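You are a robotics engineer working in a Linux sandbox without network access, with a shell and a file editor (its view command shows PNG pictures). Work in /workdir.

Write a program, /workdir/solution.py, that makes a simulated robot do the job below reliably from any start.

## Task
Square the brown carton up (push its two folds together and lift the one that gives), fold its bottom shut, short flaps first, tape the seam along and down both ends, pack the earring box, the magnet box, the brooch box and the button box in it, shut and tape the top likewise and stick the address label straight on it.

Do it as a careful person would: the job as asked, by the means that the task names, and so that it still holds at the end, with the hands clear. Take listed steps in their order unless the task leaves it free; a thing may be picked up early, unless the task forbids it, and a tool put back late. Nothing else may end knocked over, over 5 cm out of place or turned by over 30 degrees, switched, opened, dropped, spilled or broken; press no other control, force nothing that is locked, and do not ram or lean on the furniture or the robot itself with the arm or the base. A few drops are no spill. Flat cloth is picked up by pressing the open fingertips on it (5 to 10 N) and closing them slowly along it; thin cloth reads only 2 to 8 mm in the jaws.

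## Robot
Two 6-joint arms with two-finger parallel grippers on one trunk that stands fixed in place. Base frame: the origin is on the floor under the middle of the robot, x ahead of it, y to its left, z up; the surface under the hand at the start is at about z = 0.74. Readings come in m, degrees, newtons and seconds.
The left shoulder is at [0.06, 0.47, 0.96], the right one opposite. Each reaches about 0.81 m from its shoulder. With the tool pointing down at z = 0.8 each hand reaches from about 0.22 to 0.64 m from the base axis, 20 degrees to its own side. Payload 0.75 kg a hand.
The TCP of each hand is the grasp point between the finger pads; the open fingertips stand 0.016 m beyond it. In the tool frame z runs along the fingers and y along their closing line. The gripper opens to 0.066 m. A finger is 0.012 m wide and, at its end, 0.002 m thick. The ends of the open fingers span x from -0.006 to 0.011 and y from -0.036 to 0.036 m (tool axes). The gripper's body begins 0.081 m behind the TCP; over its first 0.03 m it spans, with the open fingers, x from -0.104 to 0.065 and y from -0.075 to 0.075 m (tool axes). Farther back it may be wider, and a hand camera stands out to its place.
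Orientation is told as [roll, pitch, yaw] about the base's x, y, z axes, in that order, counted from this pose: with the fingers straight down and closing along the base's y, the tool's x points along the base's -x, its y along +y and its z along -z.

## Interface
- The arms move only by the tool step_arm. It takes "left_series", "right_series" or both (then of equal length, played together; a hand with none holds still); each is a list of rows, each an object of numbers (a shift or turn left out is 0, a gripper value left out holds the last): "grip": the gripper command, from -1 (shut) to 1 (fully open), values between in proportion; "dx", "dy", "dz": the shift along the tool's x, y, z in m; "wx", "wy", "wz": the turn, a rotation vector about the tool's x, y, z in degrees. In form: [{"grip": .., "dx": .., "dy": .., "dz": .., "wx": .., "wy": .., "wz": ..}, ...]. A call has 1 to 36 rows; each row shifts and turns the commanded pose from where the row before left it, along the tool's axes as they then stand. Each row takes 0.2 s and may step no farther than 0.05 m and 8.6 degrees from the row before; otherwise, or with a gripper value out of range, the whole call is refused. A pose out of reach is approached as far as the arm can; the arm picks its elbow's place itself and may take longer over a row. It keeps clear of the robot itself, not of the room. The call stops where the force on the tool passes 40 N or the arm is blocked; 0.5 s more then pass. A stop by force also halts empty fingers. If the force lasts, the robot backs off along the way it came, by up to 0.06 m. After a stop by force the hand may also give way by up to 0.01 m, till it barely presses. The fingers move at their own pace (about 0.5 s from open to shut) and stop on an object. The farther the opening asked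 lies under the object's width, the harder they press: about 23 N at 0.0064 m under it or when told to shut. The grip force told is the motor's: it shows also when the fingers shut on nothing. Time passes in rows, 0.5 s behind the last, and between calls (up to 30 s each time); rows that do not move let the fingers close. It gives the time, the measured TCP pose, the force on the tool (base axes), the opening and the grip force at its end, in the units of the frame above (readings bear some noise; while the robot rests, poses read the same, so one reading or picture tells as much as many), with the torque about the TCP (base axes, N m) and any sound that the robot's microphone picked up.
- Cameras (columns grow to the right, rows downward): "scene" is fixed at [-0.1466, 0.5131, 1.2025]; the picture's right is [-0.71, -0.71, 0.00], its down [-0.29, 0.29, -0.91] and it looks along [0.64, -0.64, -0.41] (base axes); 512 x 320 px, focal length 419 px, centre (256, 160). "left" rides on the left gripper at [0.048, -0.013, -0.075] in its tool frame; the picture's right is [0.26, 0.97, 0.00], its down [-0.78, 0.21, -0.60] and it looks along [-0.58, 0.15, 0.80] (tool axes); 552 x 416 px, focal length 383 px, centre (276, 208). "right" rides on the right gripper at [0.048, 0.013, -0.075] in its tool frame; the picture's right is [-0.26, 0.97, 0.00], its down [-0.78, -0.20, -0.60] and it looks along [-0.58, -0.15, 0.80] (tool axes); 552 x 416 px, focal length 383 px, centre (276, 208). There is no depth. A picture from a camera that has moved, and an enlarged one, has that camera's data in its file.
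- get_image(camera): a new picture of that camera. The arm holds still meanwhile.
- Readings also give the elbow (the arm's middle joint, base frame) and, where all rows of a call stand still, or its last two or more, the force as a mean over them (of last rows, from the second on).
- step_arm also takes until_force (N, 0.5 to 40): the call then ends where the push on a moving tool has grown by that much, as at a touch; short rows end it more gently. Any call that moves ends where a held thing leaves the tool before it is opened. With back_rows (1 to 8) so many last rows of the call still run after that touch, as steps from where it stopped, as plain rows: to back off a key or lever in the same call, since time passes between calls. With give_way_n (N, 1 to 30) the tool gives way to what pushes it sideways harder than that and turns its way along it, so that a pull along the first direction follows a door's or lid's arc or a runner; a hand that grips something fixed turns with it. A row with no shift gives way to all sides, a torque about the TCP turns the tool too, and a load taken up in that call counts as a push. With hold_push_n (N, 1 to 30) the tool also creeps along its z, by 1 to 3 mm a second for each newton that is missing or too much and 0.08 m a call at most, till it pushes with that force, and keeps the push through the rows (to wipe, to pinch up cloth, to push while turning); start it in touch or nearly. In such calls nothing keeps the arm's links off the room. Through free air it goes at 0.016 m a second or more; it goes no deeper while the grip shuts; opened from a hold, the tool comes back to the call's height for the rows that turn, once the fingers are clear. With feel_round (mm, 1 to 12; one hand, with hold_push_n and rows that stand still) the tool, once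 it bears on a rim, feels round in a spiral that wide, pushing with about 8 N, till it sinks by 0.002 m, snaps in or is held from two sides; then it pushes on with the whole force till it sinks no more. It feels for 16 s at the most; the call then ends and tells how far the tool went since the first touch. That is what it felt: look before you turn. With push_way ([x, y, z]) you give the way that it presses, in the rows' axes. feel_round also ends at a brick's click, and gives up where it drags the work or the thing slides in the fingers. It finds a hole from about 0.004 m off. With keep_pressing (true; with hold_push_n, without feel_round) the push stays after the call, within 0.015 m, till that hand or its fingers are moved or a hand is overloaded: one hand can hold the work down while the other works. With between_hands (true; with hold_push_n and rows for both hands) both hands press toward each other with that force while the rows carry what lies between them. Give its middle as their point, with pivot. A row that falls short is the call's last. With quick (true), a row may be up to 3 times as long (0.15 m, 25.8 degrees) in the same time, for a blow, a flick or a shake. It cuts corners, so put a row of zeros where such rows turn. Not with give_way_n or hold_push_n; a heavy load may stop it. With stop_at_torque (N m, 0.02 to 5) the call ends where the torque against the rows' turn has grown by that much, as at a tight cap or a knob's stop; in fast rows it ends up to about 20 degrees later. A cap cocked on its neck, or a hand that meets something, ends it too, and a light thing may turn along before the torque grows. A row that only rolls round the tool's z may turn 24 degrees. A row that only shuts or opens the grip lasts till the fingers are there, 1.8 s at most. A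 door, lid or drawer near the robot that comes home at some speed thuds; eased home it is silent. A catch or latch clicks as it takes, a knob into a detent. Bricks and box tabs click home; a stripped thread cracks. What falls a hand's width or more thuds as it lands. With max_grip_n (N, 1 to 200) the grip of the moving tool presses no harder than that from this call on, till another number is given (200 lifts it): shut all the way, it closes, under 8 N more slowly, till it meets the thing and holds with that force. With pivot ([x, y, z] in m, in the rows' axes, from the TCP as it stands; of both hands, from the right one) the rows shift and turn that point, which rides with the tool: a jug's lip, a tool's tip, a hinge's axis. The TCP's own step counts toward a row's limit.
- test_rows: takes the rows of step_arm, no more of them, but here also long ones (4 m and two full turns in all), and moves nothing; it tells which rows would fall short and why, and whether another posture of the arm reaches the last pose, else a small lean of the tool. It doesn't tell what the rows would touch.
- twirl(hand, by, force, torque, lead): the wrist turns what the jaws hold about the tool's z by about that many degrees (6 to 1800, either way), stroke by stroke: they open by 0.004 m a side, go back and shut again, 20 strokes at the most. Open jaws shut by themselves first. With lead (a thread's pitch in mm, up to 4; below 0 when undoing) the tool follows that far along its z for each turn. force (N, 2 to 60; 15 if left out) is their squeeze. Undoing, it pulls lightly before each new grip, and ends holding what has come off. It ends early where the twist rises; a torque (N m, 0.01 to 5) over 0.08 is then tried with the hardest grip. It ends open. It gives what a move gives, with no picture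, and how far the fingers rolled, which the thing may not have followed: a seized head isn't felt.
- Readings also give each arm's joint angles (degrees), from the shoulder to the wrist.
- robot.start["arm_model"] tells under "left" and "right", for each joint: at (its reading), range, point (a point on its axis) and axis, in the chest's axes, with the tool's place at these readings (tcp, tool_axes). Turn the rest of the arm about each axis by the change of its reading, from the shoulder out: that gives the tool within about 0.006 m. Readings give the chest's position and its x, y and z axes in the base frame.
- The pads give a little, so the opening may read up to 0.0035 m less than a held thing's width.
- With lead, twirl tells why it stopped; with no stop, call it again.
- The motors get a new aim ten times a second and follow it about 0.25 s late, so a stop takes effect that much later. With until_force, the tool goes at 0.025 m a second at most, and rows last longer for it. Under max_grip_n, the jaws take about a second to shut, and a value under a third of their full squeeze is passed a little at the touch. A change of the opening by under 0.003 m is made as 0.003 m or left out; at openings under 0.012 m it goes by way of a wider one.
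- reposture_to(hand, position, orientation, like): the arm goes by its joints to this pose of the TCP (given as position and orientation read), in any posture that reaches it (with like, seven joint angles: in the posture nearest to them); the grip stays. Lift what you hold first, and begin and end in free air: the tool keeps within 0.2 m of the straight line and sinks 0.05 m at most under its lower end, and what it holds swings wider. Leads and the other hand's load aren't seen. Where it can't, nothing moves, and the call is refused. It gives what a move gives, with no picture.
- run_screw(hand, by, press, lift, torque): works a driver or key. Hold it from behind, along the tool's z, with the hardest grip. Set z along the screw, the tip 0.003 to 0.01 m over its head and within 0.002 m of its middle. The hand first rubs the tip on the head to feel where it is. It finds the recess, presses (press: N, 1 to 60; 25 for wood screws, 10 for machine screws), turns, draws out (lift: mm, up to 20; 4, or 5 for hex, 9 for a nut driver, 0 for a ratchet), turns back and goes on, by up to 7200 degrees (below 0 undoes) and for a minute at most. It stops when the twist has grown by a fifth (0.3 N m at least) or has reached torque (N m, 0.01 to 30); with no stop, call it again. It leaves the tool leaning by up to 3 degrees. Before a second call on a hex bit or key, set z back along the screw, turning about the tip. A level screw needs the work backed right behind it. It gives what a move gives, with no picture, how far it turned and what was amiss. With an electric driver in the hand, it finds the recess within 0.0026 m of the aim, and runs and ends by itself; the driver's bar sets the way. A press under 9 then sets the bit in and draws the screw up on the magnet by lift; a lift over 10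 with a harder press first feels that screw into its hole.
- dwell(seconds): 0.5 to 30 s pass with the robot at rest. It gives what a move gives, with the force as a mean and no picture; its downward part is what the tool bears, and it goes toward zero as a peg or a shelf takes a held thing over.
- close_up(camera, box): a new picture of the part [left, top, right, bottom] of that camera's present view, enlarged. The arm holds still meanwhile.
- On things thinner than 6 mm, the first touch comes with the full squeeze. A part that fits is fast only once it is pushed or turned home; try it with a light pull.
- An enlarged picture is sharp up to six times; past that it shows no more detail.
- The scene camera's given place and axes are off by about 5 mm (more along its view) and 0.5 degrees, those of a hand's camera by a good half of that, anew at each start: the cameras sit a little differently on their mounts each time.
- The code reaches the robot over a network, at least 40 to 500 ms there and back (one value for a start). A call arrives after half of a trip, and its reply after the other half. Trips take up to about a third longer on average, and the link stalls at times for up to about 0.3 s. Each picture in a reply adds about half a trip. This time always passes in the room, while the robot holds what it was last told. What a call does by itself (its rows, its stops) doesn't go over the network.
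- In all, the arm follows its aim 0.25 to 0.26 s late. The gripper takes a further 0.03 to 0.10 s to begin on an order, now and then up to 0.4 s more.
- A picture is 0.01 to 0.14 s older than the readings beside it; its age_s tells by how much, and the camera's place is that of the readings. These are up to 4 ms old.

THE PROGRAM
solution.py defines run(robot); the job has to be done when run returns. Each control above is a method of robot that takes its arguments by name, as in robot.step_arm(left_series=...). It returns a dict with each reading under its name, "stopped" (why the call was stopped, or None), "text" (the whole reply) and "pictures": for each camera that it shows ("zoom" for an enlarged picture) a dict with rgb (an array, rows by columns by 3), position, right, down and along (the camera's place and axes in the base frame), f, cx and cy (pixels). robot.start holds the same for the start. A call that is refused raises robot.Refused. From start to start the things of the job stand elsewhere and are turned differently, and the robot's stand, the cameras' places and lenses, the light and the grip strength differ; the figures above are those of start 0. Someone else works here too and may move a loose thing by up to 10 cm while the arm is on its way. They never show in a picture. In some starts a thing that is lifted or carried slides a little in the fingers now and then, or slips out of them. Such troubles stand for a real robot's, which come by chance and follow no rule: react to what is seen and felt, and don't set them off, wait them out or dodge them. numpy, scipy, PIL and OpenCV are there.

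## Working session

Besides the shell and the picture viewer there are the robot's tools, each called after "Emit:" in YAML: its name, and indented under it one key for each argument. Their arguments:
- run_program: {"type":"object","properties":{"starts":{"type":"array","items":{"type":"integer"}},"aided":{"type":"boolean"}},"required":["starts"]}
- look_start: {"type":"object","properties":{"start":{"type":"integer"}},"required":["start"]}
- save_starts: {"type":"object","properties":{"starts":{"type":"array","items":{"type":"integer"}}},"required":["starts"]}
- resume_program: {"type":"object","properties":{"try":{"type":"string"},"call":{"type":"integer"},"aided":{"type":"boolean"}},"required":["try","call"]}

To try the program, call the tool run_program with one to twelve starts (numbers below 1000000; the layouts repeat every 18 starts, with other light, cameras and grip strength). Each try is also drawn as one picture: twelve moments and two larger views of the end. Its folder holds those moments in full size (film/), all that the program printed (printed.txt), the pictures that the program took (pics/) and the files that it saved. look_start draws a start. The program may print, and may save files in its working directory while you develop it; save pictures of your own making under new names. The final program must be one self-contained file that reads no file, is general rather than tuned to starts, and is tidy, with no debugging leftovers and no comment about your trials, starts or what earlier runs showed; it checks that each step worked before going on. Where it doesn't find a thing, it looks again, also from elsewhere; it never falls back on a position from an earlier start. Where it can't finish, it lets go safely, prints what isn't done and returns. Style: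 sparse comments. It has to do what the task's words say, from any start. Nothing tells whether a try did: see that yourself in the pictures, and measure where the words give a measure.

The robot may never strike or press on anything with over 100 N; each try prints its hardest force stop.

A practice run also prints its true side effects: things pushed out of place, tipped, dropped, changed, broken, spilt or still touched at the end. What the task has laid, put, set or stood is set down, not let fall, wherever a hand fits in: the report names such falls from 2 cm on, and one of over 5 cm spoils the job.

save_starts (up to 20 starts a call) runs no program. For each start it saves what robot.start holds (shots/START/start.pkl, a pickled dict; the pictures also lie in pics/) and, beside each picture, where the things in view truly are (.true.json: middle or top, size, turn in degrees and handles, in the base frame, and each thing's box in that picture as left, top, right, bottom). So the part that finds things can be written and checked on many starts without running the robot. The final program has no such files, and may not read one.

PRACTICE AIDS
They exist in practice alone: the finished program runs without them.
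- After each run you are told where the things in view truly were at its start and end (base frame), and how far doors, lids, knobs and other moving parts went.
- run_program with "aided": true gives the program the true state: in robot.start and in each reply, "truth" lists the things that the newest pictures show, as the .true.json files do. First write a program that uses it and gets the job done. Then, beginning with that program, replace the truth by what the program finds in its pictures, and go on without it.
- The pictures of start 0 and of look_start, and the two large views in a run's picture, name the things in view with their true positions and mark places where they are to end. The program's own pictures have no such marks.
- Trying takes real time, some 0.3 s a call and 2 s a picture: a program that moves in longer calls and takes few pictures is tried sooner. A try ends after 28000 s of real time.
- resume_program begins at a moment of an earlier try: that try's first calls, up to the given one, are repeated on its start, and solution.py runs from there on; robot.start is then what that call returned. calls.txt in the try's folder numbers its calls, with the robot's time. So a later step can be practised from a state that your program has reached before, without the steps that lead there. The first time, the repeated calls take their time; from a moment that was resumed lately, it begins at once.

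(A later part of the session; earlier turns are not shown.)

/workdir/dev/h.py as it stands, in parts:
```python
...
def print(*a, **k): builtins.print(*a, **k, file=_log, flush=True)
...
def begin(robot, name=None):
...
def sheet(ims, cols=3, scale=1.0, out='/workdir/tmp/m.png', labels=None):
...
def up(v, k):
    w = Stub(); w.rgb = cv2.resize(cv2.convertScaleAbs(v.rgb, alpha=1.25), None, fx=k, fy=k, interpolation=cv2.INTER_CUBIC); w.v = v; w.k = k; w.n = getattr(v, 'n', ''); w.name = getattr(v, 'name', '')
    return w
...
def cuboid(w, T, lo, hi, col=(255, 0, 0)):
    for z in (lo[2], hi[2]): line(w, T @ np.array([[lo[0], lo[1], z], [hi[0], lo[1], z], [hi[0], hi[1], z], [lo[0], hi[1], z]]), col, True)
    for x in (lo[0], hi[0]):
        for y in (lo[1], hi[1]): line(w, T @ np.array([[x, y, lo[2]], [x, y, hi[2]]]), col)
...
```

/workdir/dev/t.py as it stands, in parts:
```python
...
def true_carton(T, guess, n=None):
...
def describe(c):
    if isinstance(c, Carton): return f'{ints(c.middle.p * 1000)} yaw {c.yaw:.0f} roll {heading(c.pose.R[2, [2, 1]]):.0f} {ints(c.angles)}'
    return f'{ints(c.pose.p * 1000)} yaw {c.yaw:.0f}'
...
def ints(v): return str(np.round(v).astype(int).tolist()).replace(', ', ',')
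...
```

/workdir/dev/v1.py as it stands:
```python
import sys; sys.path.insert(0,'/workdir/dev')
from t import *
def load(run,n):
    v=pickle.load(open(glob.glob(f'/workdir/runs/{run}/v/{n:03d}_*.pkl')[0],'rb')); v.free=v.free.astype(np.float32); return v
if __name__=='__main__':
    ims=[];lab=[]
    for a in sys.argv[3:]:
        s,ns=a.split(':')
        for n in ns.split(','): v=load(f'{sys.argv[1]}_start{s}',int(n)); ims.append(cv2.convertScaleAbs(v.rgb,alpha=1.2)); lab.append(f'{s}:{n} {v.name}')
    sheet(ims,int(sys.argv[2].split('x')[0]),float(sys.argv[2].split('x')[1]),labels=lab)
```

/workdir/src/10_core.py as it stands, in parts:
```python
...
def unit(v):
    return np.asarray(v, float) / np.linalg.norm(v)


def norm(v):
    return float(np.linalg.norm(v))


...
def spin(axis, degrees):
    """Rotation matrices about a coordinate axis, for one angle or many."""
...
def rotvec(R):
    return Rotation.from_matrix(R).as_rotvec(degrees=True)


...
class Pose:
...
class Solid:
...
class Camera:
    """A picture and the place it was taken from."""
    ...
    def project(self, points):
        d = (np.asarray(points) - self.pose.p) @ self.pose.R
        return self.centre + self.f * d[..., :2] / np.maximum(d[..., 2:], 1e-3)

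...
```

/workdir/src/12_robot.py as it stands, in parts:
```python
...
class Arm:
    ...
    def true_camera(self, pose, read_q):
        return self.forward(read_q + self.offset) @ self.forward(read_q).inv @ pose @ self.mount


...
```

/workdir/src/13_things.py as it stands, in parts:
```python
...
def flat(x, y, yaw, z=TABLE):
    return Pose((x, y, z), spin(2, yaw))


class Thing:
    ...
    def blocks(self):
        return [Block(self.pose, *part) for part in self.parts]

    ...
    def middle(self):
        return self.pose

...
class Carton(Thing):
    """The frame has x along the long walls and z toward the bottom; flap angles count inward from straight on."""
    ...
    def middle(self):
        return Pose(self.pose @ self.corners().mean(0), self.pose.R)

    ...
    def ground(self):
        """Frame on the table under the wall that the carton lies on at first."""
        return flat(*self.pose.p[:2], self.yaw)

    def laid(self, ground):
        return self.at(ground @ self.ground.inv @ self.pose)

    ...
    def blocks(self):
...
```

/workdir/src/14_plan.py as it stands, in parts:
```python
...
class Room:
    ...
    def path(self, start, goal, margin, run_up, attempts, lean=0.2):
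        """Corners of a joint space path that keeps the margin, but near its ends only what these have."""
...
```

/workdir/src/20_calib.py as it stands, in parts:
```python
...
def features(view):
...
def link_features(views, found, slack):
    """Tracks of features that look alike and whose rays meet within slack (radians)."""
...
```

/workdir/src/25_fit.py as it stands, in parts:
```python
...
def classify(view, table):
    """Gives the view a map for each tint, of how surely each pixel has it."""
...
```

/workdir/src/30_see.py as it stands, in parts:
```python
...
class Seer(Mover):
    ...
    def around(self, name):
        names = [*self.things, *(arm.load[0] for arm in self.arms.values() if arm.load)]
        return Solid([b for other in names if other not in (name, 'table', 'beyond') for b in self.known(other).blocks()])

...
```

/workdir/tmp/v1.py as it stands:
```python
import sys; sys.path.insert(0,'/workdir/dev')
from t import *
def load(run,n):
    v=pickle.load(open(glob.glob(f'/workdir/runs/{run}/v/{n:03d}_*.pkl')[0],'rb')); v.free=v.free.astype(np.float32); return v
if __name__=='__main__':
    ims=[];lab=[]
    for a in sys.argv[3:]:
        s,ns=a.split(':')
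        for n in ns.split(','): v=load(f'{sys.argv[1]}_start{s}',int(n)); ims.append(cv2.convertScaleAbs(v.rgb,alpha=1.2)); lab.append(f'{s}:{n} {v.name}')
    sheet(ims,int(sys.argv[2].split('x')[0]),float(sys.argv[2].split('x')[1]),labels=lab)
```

```bash
cd /workdir; sed -n 1,22p src/40_job.py; cat > tmp/a1.py <<'EOF'
import sys; sys.path.insert(0,'/workdir/dev')
from t import *
from v1 import load
g=begin(None,'clear_56')
print('offsets',g.left.offset,g.right.offset, 'mount',g.left.mount.p,g.right.mount.p)
print('gauge',g.gauge.p,rotvec(g.gauge.R))
c0=g.carton
ims=[]
for ns,place in (((126,127,128),(0.455,-0.164,-90.1)),((170,171,172),(0.448,-0.161,-99))):
    V=[classify(load('089_start56',n),g.tables[load('089_start56',n).name]) for n in ns]
    c=c0.laid(flat(*place))
    T=true_carton({k:t for v in V for k,t in v.truth.items()},c); T=T.at(g.gauge@T.pose); print('true',describe(T), T.ground.p)
    for v in V:
        f=Fit(c,[v],g.around('carton'),np.r_[g.LYING,np.minimum(c.play,3)])
        print(v.n,v.name,describe(f.thing),f'{f.agreement:.2f}/{len(f.hits)}',(f.doubt[:3]*1000).round(1))
    f=Fit(c,V,g.around('carton'),np.r_[g.UNMOVED,np.minimum(c.play,3)],reach=0.01); print('all',describe(f.thing),f.agreement)
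    for v in V:
        w=up(v,1.0 if v.name!='scene' else 1.08)
        for t,col in ((f.thing,(255,0,0)),(T,(0,255,0))):
            for b in t.blocks(): cuboid(w,b.pose,-b.half,b.half,col)
        ims.append(w)
sheet(ims,3,1.0)
EOF
python3 tmp/a1.py
```

```text
# ---------------------------------------------------------------- the job

TIP = vec(0.003, 0, 0.016)


def with_point(R, point, at):
    """The tool pose with axes R that puts its own point at the given place."""
    return Pose(at - R @ point, R)


class Job(Seer):
    def __init__(self, robot):
        super().__init__(robot)
        self.steadied = self.unrolling = False
        self.stacks, self.failures = {1: 0.0, -1: 0.0}, 0

    @property
    def carton(self):
        return self.things['carton']

offsets [-0.681  -0.3127 -0.1451 -0.7498 -0.7561 -1.1079] [-0.3418 -0.3313 -0.0991 -2.6296  3.9157  3.3179] mount [ 0.0003 -0.0018 -0.005 ] [-0.0004  0.0014 -0.0032]
gauge [ 0.0009  0.0011 -0.0015] [ 0.0409 -0.3493 -0.9839]
true [440,-238,747] yaw -91 roll 90 [2,0,0,0,0,0,0,0,0] [ 0.4412 -0.1632  0.74  ]
126 left [441,-239,747] yaw -91 roll 90 [2,0,0,0,0,0,0,0,0] 0.86/31 [2.5 6.  2.3]
127 right [447,-240,747] yaw -91 roll 90 [1,0,0,0,0,0,0,0,0] 0.77/26 [10.7  2.4  1.9]
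128 scene [455,-238,746] yaw -90 roll 90 [2,0,0,0,0,0,0,0,0] 0.93/67 [2.5 4.7 2.1]
all [455,-240,746] yaw -90 roll 90 [2,0,0,0,0,0,0,0,0] 0.7446022752162686
true [430,-237,747] yaw -98 roll 90 [2,0,0,0,0,0,0,0,0] [ 0.4397 -0.1632  0.74  ]
170 left [431,-238,747] yaw -98 roll 90 [2,0,0,0,0,0,0,0,0] 0.82/18 [2.8 6.3 2.4]
171 right [434,-241,748] yaw -97 roll 90 [2,0,0,0,0,0,0,0,0] 0.82/30 [11.3  1.4  1.9]
172 scene [444,-237,746] yaw -97 roll 90 [2,0,0,0,0,0,0,0,0] 0.93/71 [2.6 5.1 2.2]
all [438,-234,747] yaw -98 roll 90 [2,0,0,0,0,0,0,0,0] 0.6209677419354839
```

View /workdir/tmp/m.png

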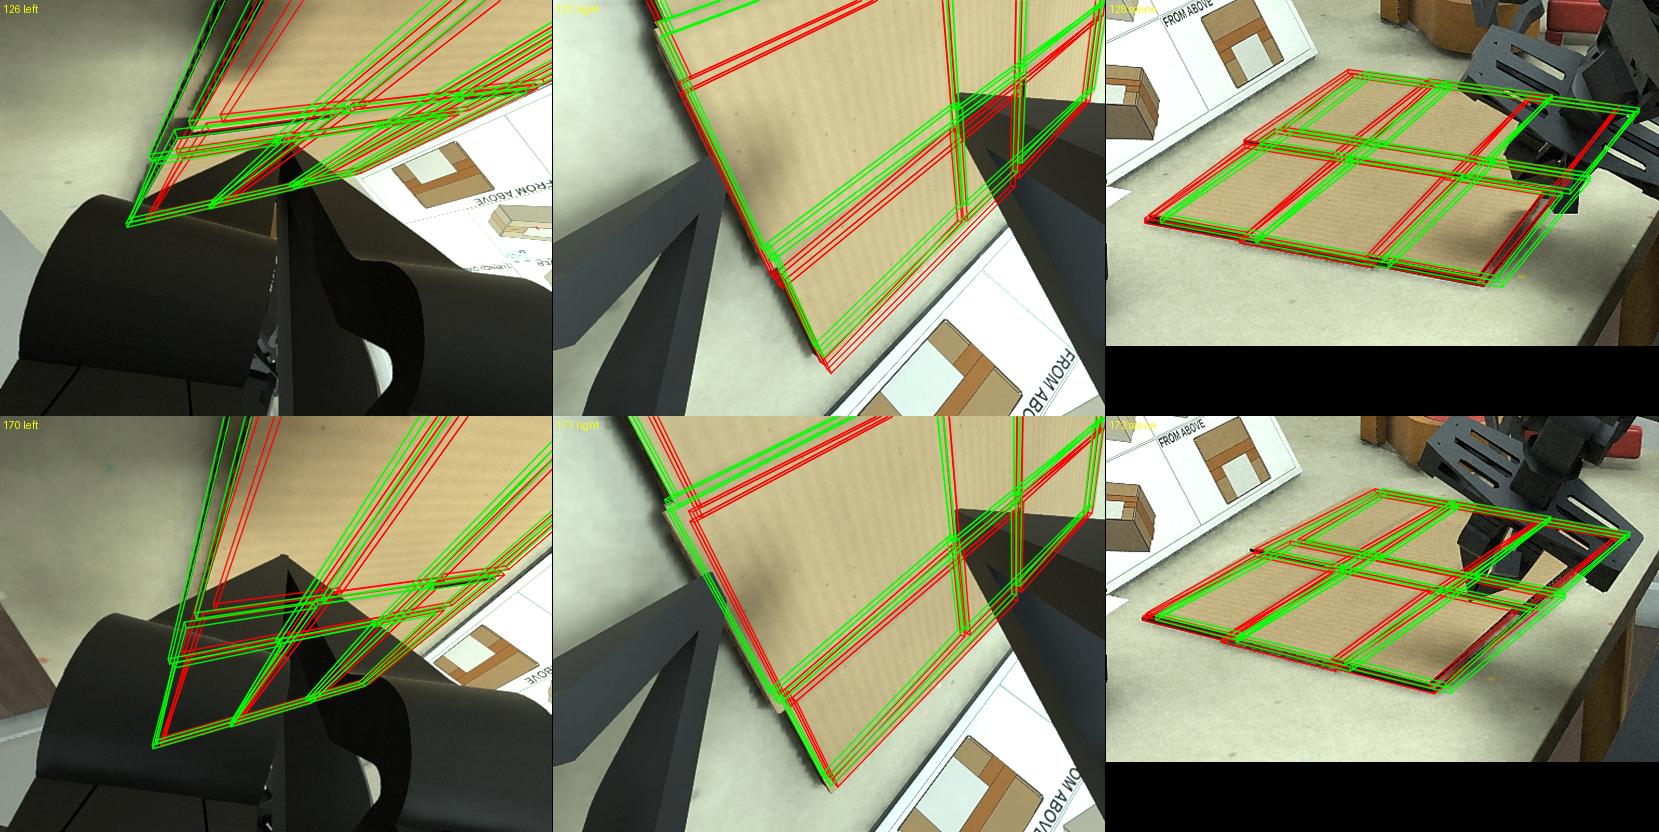

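```bash
cd /workdir; cat > tmp/a2.py <<'EOF'
import sys; sys.path.insert(0,'/workdir/dev')
from t import *
from v1 import load
for run,starts in (('089',range(56,67)),('086',(19,20,23,30,32,33,34,36,40,43,45))):
  for s in starts:
    try: g=begin(None,f'see_{s}')
    except Exception as e: print(s,e); continue
    r=f'{run}_start{s}'
    ns=sorted(int(os.path.basename(f).split('_')[0]) for f in glob.glob(f'runs/{r}/v/*.pkl')); ns=[n for n in ns if n<=38]
    V=[load(r,n) for n in ns]
    for v in V: v.pose = g.scene.pose if v.name=='scene' else g.arms[v.name].true_camera(v.told,v.read_q)
    found=[features(v) for v in V[:-1]]
    pts,sg=link_features(V[:-1],found,0.005)
    k=sg[:,0]==len(V)-2
    miss=np.linalg.norm(V[-2].project(pts[sg[k,1].astype(int)])-sg[k,2:],axis=1) if k.any() else np.zeros(0)
    V=[classify(v,g.tables[v.name]) for v in V]
    out=[]
    for name in ['carton','feeder',*BOXES]:
        t=g.things[name]; sp=np.r_[0.02,0.02,0.0003,0.1,0.1,5,np.minimum(t.play,0.1)]
        a=Fit(t,V[:-2],g.around(name),np.r_[g.LYING,np.minimum(t.play,0.1)]); b=Fit(a.thing,V[-1:],g.around(name),sp)
        out.append(ints((b.thing.middle.p-a.thing.middle.p)[:2]*1000) if b.agreement>0.5 else '--')
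    told=Camera(g.start0['pictures']['scene']).pose; d=told.inv@g.scene.pose
    print(s,'n',k.sum(),(miss<1.2).sum(),'corr',ints(d.p*1000),rotvec(d.R).round(2),*out,flush=True)
EOF
python3 tmp/a2.py
```

```text
Traceback (most recent call last):
  File "/workdir/tmp/a2.py", line 23, in <module>
    print(s,'n',k.sum(),(miss<1.2).sum(),'corr',ints(d.p*1000),rotvec(d.R).round(2),*out,flush=True)
    ~~~~~^^^^^^^^^^^^^^^^^^^^^^^^^^^^^^^^^^^^^^^^^^^^^^^^^^^^^^^^^^^^^^^^^^^^^^^^^^^^^^^^^^^^^^^^^^^
  File "/workdir/dev/h.py", line 13, in print
    def print(*a, **k): builtins.print(*a, **k, file=_log, flush=True)
                        ~~~~~~~~~~~~~~^^^^^^^^^^^^^^^^^^^^^^^^^^^^^^^^
TypeError: print() got multiple values for keyword argument 'flush'
```

```bash
cd /workdir; sed -i 's/,flush=True//' tmp/a2.py; time python3 tmp/a2.py
```

```text
56 n 48 13 corr [1,1,4] [ 0.07 -0.02 -0.09] [14,4] [6,4] [9,2] [6,1] [8,2] [4,3]
57 n 39 26 corr [-5,-2,-6] [ 0.72 -0.26  0.34] [2,-3] [2,-3] [1,-3] [1,-3] [2,-4] [2,-4]
58 n 308 205 corr [12,3,2] [-0.13 -0.56 -0.48] [0,-4] [1,-1] [0,-4] [0,-6] [0,-2] [1,-7]
59 n 231 152 corr [3,-10,-2] [-0.01 -0.1  -0.32] [0,0] -- [2,2] [1,2] [2,2] [2,4]
60 n 120 90 corr [-1,-4,-1] [ 0.   0.2 -0.2] [1,-1] [3,6] -- -- [1,4] --
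61 n 53 23 corr [-1,1,0] [-0.09 -0.1   0.05] [3,-1] -- [1,-1] -- -- --
62 n 143 99 corr [8,-3,3] [ 0.22 -0.09 -0.1 ] [-1,-4] [2,7] [0,5] [0,8] -- [1,9]
63 n 279 153 corr [-2,-5,9] [-0.43  0.11  0.29] [-1,2] [-1,1] [0,-1] [1,0] [0,0] [-1,0]
64 n 158 99 corr [-4,-3,-2] [0.23 0.4  0.03] [1,-4] [0,3] [-1,-5] [0,0] [1,-1] [0,0]
65 n 83 55 corr [-1,-4,1] [-0.41  0.12 -0.41] [2,5] [2,9] [2,11] [1,10] [1,13] [1,8]
66 n 239 145 corr [1,0,3] [ 0.75 -0.19  0.09] [2,1] [0,1] [1,0] [0,1] [0,0] [0,-1]
19 n 161 95 corr [-6,-2,1] [-0.12  0.69  0.42] [1,-2] [-2,-2] [-5,-5] [-1,-5] [-2,-2] [-2,-1]
20 n 195 116 corr [-10,-1,-4] [0.43 0.85 0.37] [3,-1] [1,4] [1,2] [0,3] [1,1] [0,2]
23 n 264 170 corr [7,-7,5] [-0.25 -0.42 -0.71] [-1,-1] [0,3] [0,1] [0,3] [0,2] [0,5]
30 n 150 95 corr [0,0,-5] [-0.01  0.07 -0.23] [1,1] [0,0] -- [1,0] -- [1,0]
32 n 97 69 corr [4,-6,3] [ 0.08  0.1  -0.61] [-1,1] [0,2] [0,2] [1,2] -- [0,3]
33 n 82 60 corr [6,1,4] [ 0.16  0.02 -0.52] [0,0] [0,-1] [0,0] [1,-2] [1,-2] [1,-1]
34 n 160 104 corr [-2,-4,4] [-0.29  0.38 -0.01] [-1,2] [-1,0] [-1,0] [-1,0] [0,0] [-1,0]
36 n 180 109 corr [6,0,2] [ 0.16 -0.86  0.13] [1,0] [0,0] [1,0] [2,-1] [1,-1] [-2,2]
40 n 175 118 corr [12,3,0] [ 0.04 -0.56  0.34] [-1,-2] [0,0] [0,0] [0,-3] [0,0] [1,-3]
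43 n 306 175 corr [-7,-8,1] [-0.03  0.69 -0.72] [-1,-5] [1,3] [-1,-2] [0,1] [-1,-1] [0,2]
45 n 76 59 corr [3,4,-5] [-0.15  0.53  0.25] [2,0] [0,-2] [1,-2] [1,-1] -- [1,-5]
real	1m31.723s
user	1m25.406s
sys	0m5.730s
```

```bash
cd /workdir; sed -n 95,191p src/10_core.py; cat dev/sub.py
```

```text
    @property
    def inv(self):
        return Pose(-self.R.T @ self.p, self.R.T)

    def about(self, point, rv):
        R = turn(rv)
        return Pose(point + R @ (self.p - point), R @ self.R)

    def toward(self, other, share):
        return Pose(self.p + (other.p - self.p) * share, self.R @ turn(rotvec(self.R.T @ other.R) * share))

    def apart(self, other):
        return norm(other.p - self.p), norm(rotvec(self.R.T @ other.R))


class Block:
    """A cuboid between two corners of a frame: obstacle, occluder and part of a model."""

    def __init__(self, frame, low, high, tint=None, yaw=0):
        low, high = np.minimum(low, high), np.maximum(low, high)
        self.pose, self.half, self.tint = frame @ Pose((low + high) / 2, spin(2, yaw) if yaw else None), (high - low) / 2, tint

    def points(self, spacing):
        ticks = [np.linspace(-h, h, int(2 * h / spacing) + 2) if 2 * h > spacing / 3 else [0.0] for h in self.half]
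        return self.pose @ np.stack(np.meshgrid(*ticks), -1).reshape(-1, 3)

    def spheres(self):
        """Rows of centre and radius that roughly fill the block."""
        radius = max(self.half.min(), 0.012)
        ticks = [np.linspace(radius - h, h - radius, int(h / radius) + 1) if h > radius else [0.0] for h in self.half]
        centres = self.pose @ np.stack(np.meshgrid(*ticks), -1).reshape(-1, 3)
        return np.c_[centres, np.full(len(centres), radius * 1.15)]


class Solid:
    def __init__(self, blocks):
        self.p = np.array([b.pose.p for b in blocks]).reshape(-1, 3)
        self.R = np.array([b.pose.R for b in blocks]).reshape(-1, 3, 3)
        self.half = np.array([b.half for b in blocks]).reshape(-1, 3).T[..., None]
        self.axes = np.ascontiguousarray(self.R.transpose(2, 0, 1))
        self.origin = (self.axes * self.p).sum(2, keepdims=True)

    def distance(self, points):
        d = np.abs(self.axes @ points.T - self.origin) - self.half
        return (np.sqrt((np.maximum(d, 0) ** 2).sum(0)) + np.minimum(d.max(0), 0)).min(0, initial=9.0)

    def depth(self, eye, rays):
        """How many of its lengths each ray runs before it meets the solid."""
        start, step = self.axes @ eye[:, None] - self.origin, self.axes @ rays.T + 1e-12
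        a, b = (-self.half - start) / step, (self.half - start) / step
        enter, leave = np.minimum(a, b).max(0), np.maximum(a, b).min(0)
        return np.where((enter <= leave) & (enter > 0), enter, np.inf).min(0, initial=np.inf)


class Camera:
    """A picture and the place it was taken from."""

    def __init__(self, picture):
        self.rgb = np.ascontiguousarray(picture['rgb'])
        R = np.stack([picture[k] for k in ('right', 'down', 'along')], 1)
        self.pose = Pose(picture['position'], Rotation.from_matrix(R).as_matrix())
        self.f = float(picture['f'])
        self.centre = vec(picture['cx'], picture['cy']) - 0.5
        self.size = vec(self.rgb.shape[1], self.rgb.shape[0])
        self.free = np.full(self.rgb.shape[:2], 9.0, np.float32)

    def project(self, points):
        d = (np.asarray(points) - self.pose.p) @ self.pose.R
        return self.centre + self.f * d[..., :2] / np.maximum(d[..., 2:], 1e-3)

    def rays(self, pixels):
        d = (np.asarray(pixels, float) - self.centre) / self.f
        return np.concatenate([d, np.ones_like(d[..., :1])], -1) @ self.pose.R.T

    def hide(self, points):
        """Notes how deep the view is free where the hull of these points of the robot stands."""
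        depth = self.depth(points)
        if (depth > 0.008).sum() > 2:
            hull = cv2.convexHull(np.clip(self.project(points[depth > 0.008]), -2e4, 2e4).astype(np.int32))
            self.free = np.minimum(self.free, cv2.fillConvexPoly(np.full_like(self.free, 9.0), hull, float(max(depth.min(), 0))))

    def depth(self, points):
        return (points - self.pose.p) @ self.pose.R[:, 2]

    def shows(self, points):
        depth = self.depth(points)
        return (depth > 0.03) & (self.sample(self.free, self.project(points), cv2.INTER_NEAREST) > depth)

    def sample(self, image, pixels, way=cv2.INTER_LINEAR):
        flat = np.clip(pixels, -9, 9999).astype(np.float32).reshape(-1, 2)
        rows = np.resize(flat, (len(flat) // 4096 + 1, min(max(len(flat), 1), 4096), 2))
        values = cv2.remap(image, rows, None, way).reshape((-1,) + image.shape[2:])
        return values[:len(flat)].reshape(pixels.shape[:-1] + image.shape[2:])

    def tint(self, name, pixels):
        return self.sample(self.tints[name], pixels) / np.float32(255)
def sub(f,a,b,n=1):
    f = f if '/' in f else __import__('glob').glob(f'/workdir/src/{f}*')[0]
    s=open(f).read(); assert a in s,(f,a); open(f,'w').write(s.replace(a,b,n))
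```

```bash
cd /workdir; cat > tmp/a3.py <<'EOF'
import sys; sys.path.insert(0,'/workdir/dev')
from t import *
from v1 import load
class Group(Thing):
    def blocks(self): return [b for thing in self.parts for b in thing.at(self.pose @ thing.pose).blocks()]
def align(g,view,names,spread,rounds=2):
    pose=g.scene.pose; v=copy.copy(view)
    for _ in range(rounds):
        v.pose=pose
        group=Group(Pose(0*Z),[g.things[n] for n in names])
        others=Solid([b for n in ('robot','leaflet','gun') if n not in names for b in g.things[n].blocks()])
        f=Fit(group,[v],others,spread,Pose(g.things['leaflet'].pose@vec(0,0.05,0.13)))
        pose=f.thing.pose.inv@pose
    return pose,f
for run,starts in (('089',range(56,67)),('086',(19,20,23,30,32,33,34,36,40,43,45))):
  for s in starts:
    g=begin(None,f'see_{s}'); r=f'{run}_start{s}'
    fs=sorted((int(os.path.basename(f).split('_')[0]),os.path.basename(f).split('_')[1][:-4]) for f in glob.glob(f'runs/{r}/v/*.pkl'))
    v=classify(load(r,38),g.tables['scene'])
    P=[g.scene.pose]; A=[]
    for names,sp in ((['carton','feeder',*BOXES],(0.003,)*3+(0.7,)*3),(['carton','feeder','gun',*BOXES],(0.003,)*3+(0.7,)*3),(['carton','feeder',*BOXES],(0.003,)*3+(0.4,)*3)):
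        p,f=align(g,v,names,sp); P.append(p); A.append(f.agreement)
    # truth check: true points mapped by the gauge, seen by the true scene camera are unknown, so fit the true carton in later scene views
    E=[]
    sc=[n for n,c in fs if c=='scene' and n>38]
    for n in sc[::max(1,len(sc)//14)]:
        w=load(r,n)
        T=true_carton(w.truth,Carton(Pose((0.4,-0.1,0.8),spin(2,-90)@spin(0,90))))
        if T is None or T.miss>0.003 or len([k for k in w.truth if 'flap' in k])<8: continue
        T=T.at(g.gauge@T.pose); classify(w,g.tables['scene']); e=[]
        for p in P:
            w.pose=p; f=Fit(T,[w],Solid(g.things['robot'].blocks()),np.r_[0.02,0.02,0.02,0.01,0.01,0.01,0.01*np.ones(9)])
            d=f.thing.middle.p-T.middle.p; a=unit(T.middle.p-p.p); e.append(norm(d-a*(a@d))*1000 if f.agreement>0.5 else np.nan)
        E.append(e)
    print(s,len(E),np.nanmedian(E,0).round(1) if E else '', 'max',np.nanmax(E,0).round(1) if E else '',np.round(A,2))
EOF
time python3 tmp/a3.py 2>&1 | grep -v Warn
```

```text
56 0  max  [0.92 0.89 0.89]
57 0  max  [0.91 0.91 0.91]
58 5 [2.7 0.9 0.7 1. ] max [3.1 1.1 0.9 1.1] [0.8  0.82 0.81]
59 2 [1.4 1.7 1.3 1.6] max [1.6 1.9 1.4 1.8] [0.85 0.84 0.84]
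60 2 [1.9 1.4 1.4 1.4] max [2.9 1.6 1.7 1.6] [0.84 0.86 0.84]
61 0  max  [0.88 0.87 0.88]
62 6 [0.9 0.4 0.4 0.4] max [3.8 3.  2.7 2.7] [0.82 0.83 0.82]
63 1 [0.3 0.7 0.7 0.7] max [0.3 0.7 0.7 0.7] [0.94 0.92 0.94]
64 6 [0.9 0.5 0.7 0.4] max [2.5 1.4 0.9 1.4] [0.71 0.73 0.72]
65 4 [1.6 0.9 0.9 0.9] max [5.  5.5 5.6 5.5] [0.82 0.82 0.82]
66 2 [0.9 1.1 1.1 1.2] max [0.9 1.5 1.6 1.7] [0.86 0.88 0.86]
19 0  max  [0.95 0.9  0.95]
20 2 [1.5 0.5 0.8 0.5] max [1.9 0.8 0.9 0.7] [0.9 0.9 0.9]
23 0  max  [0.82 0.83 0.82]
30 0  max  [0.84 0.87 0.85]
32 2 [2.7 1.6 1.7 1.7] max [3.7 2.5 2.7 2.7] [0.83 0.84 0.83]
33 0  max  [0.86 0.83 0.86]
34 0  max  [0.97 0.95 0.97]
36 1 [1.  0.3 0.5 0.3] max [1.  0.3 0.5 0.3] [0.92 0.9  0.93]
40 3 [1.8 0.8 0.7 0.9] max [1.9 0.9 0.8 0.9] [0.89 0.89 0.89]
43 0  max  [0.83 0.81 0.82]
45 5 [2.1 1.1 1.1 1. ] max [2.7 1.6 1.4 1.5] [0.81 0.83 0.81]
real	0m17.690s
user	0m16.893s
sys	0m0.412s
```

```bash
cd /workdir; sed -i "s/ if 'flap' in k\])<8/ if 'flap' in k])<5/; s#len(sc)//14#len(sc)//25#" tmp/a3.py; time python3 tmp/a3.py 2>&1 | grep -v -i -e Warn -e 'print(s'
```

```text
56 16 [12.2  2.4  1.4  3.6] max [14.8  2.8  1.8  4.1] [0.92 0.89 0.89]
57 23 [1.3 0.6 0.6 0.6] max [2.2 1.4 1.3 1.2] [0.91 0.91 0.91]
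58 19 [2.4 0.7 0.4 0.7] max [2.9 2.6 2.5 2.7] [0.8  0.82 0.81]
59 21 [0.8 0.9 0.8 1. ] max [19.2 19.4 19.9 19.1] [0.85 0.84 0.84]
60 22 [1.1 0.8 1.  0.9] max [2.2 2.2 7.4 6.8] [0.84 0.86 0.84]
61 18 [0.7 0.8 0.7 0.8] max [2.4 1.5 2.5 2.7] [0.88 0.87 0.88]
62 23 [0.9 0.4 0.5 0.4] max [3.8 3.  2.7 2.7] [0.82 0.83 0.82]
63 21 [0.9 0.8 0.8 0.8] max [2.4 3.  2.8 3. ] [0.94 0.92 0.94]
64 17 [1.  0.7 0.7 0.7] max [3.6 1.6 2.5 1.8] [0.71 0.73 0.72]
65 24 [1.7 0.6 0.6 0.6] max [5.  5.5 5.6 5.5] [0.82 0.82 0.82]
66 22 [0.6 0.8 0.8 0.8] max [2.5 1.9 1.9 1.9] [0.86 0.88 0.86]
19 27 [1.  0.6 0.6 0.6] max [1.9 1.9 2.  1.9] [0.95 0.9  0.95]
20 19 [1.9 0.6 1.  0.7] max [3.4 1.8 2.7 2.9] [0.9 0.9 0.9]
23 7 [0.6 0.6 0.6 0.6] max [2.4 2.3 2.8 2.4] [0.82 0.83 0.82]
30 16 [0.9 1.2 1.  0.9] max [2.4 4.7 4.9 2. ] [0.84 0.87 0.85]
32 18 [1.3 0.6 0.8 0.6] max [3.7 2.5 2.7 2.7] [0.83 0.84 0.83]
33 20 [1.1 0.9 0.7 0.9] max [2.7 2.6 2.7 2.5] [0.86 0.83 0.86]
34 18 [1.6 0.7 0.7 0.7] max [3.  4.3 4.2 4. ] [0.97 0.95 0.97]
36 19 [1.  0.7 0.6 0.7] max [4.3 3.7 3.5 3.6] [0.92 0.9  0.93]
40 21 [1.7 0.7 0.6 0.8] max [2.7 1.2 1.3 1.2] [0.89 0.89 0.89]
43 14 [4.3 2.1 2.9 2.2] max [4.7 2.4 3.4 2.6] [0.83 0.81 0.82]
45 22 [2.5 1.1 1.  1.1] max [3.7 1.8 2.1 1.8] [0.81 0.83 0.81]
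real	1m21.836s
user	1m19.795s
sys	0m1.467s
```

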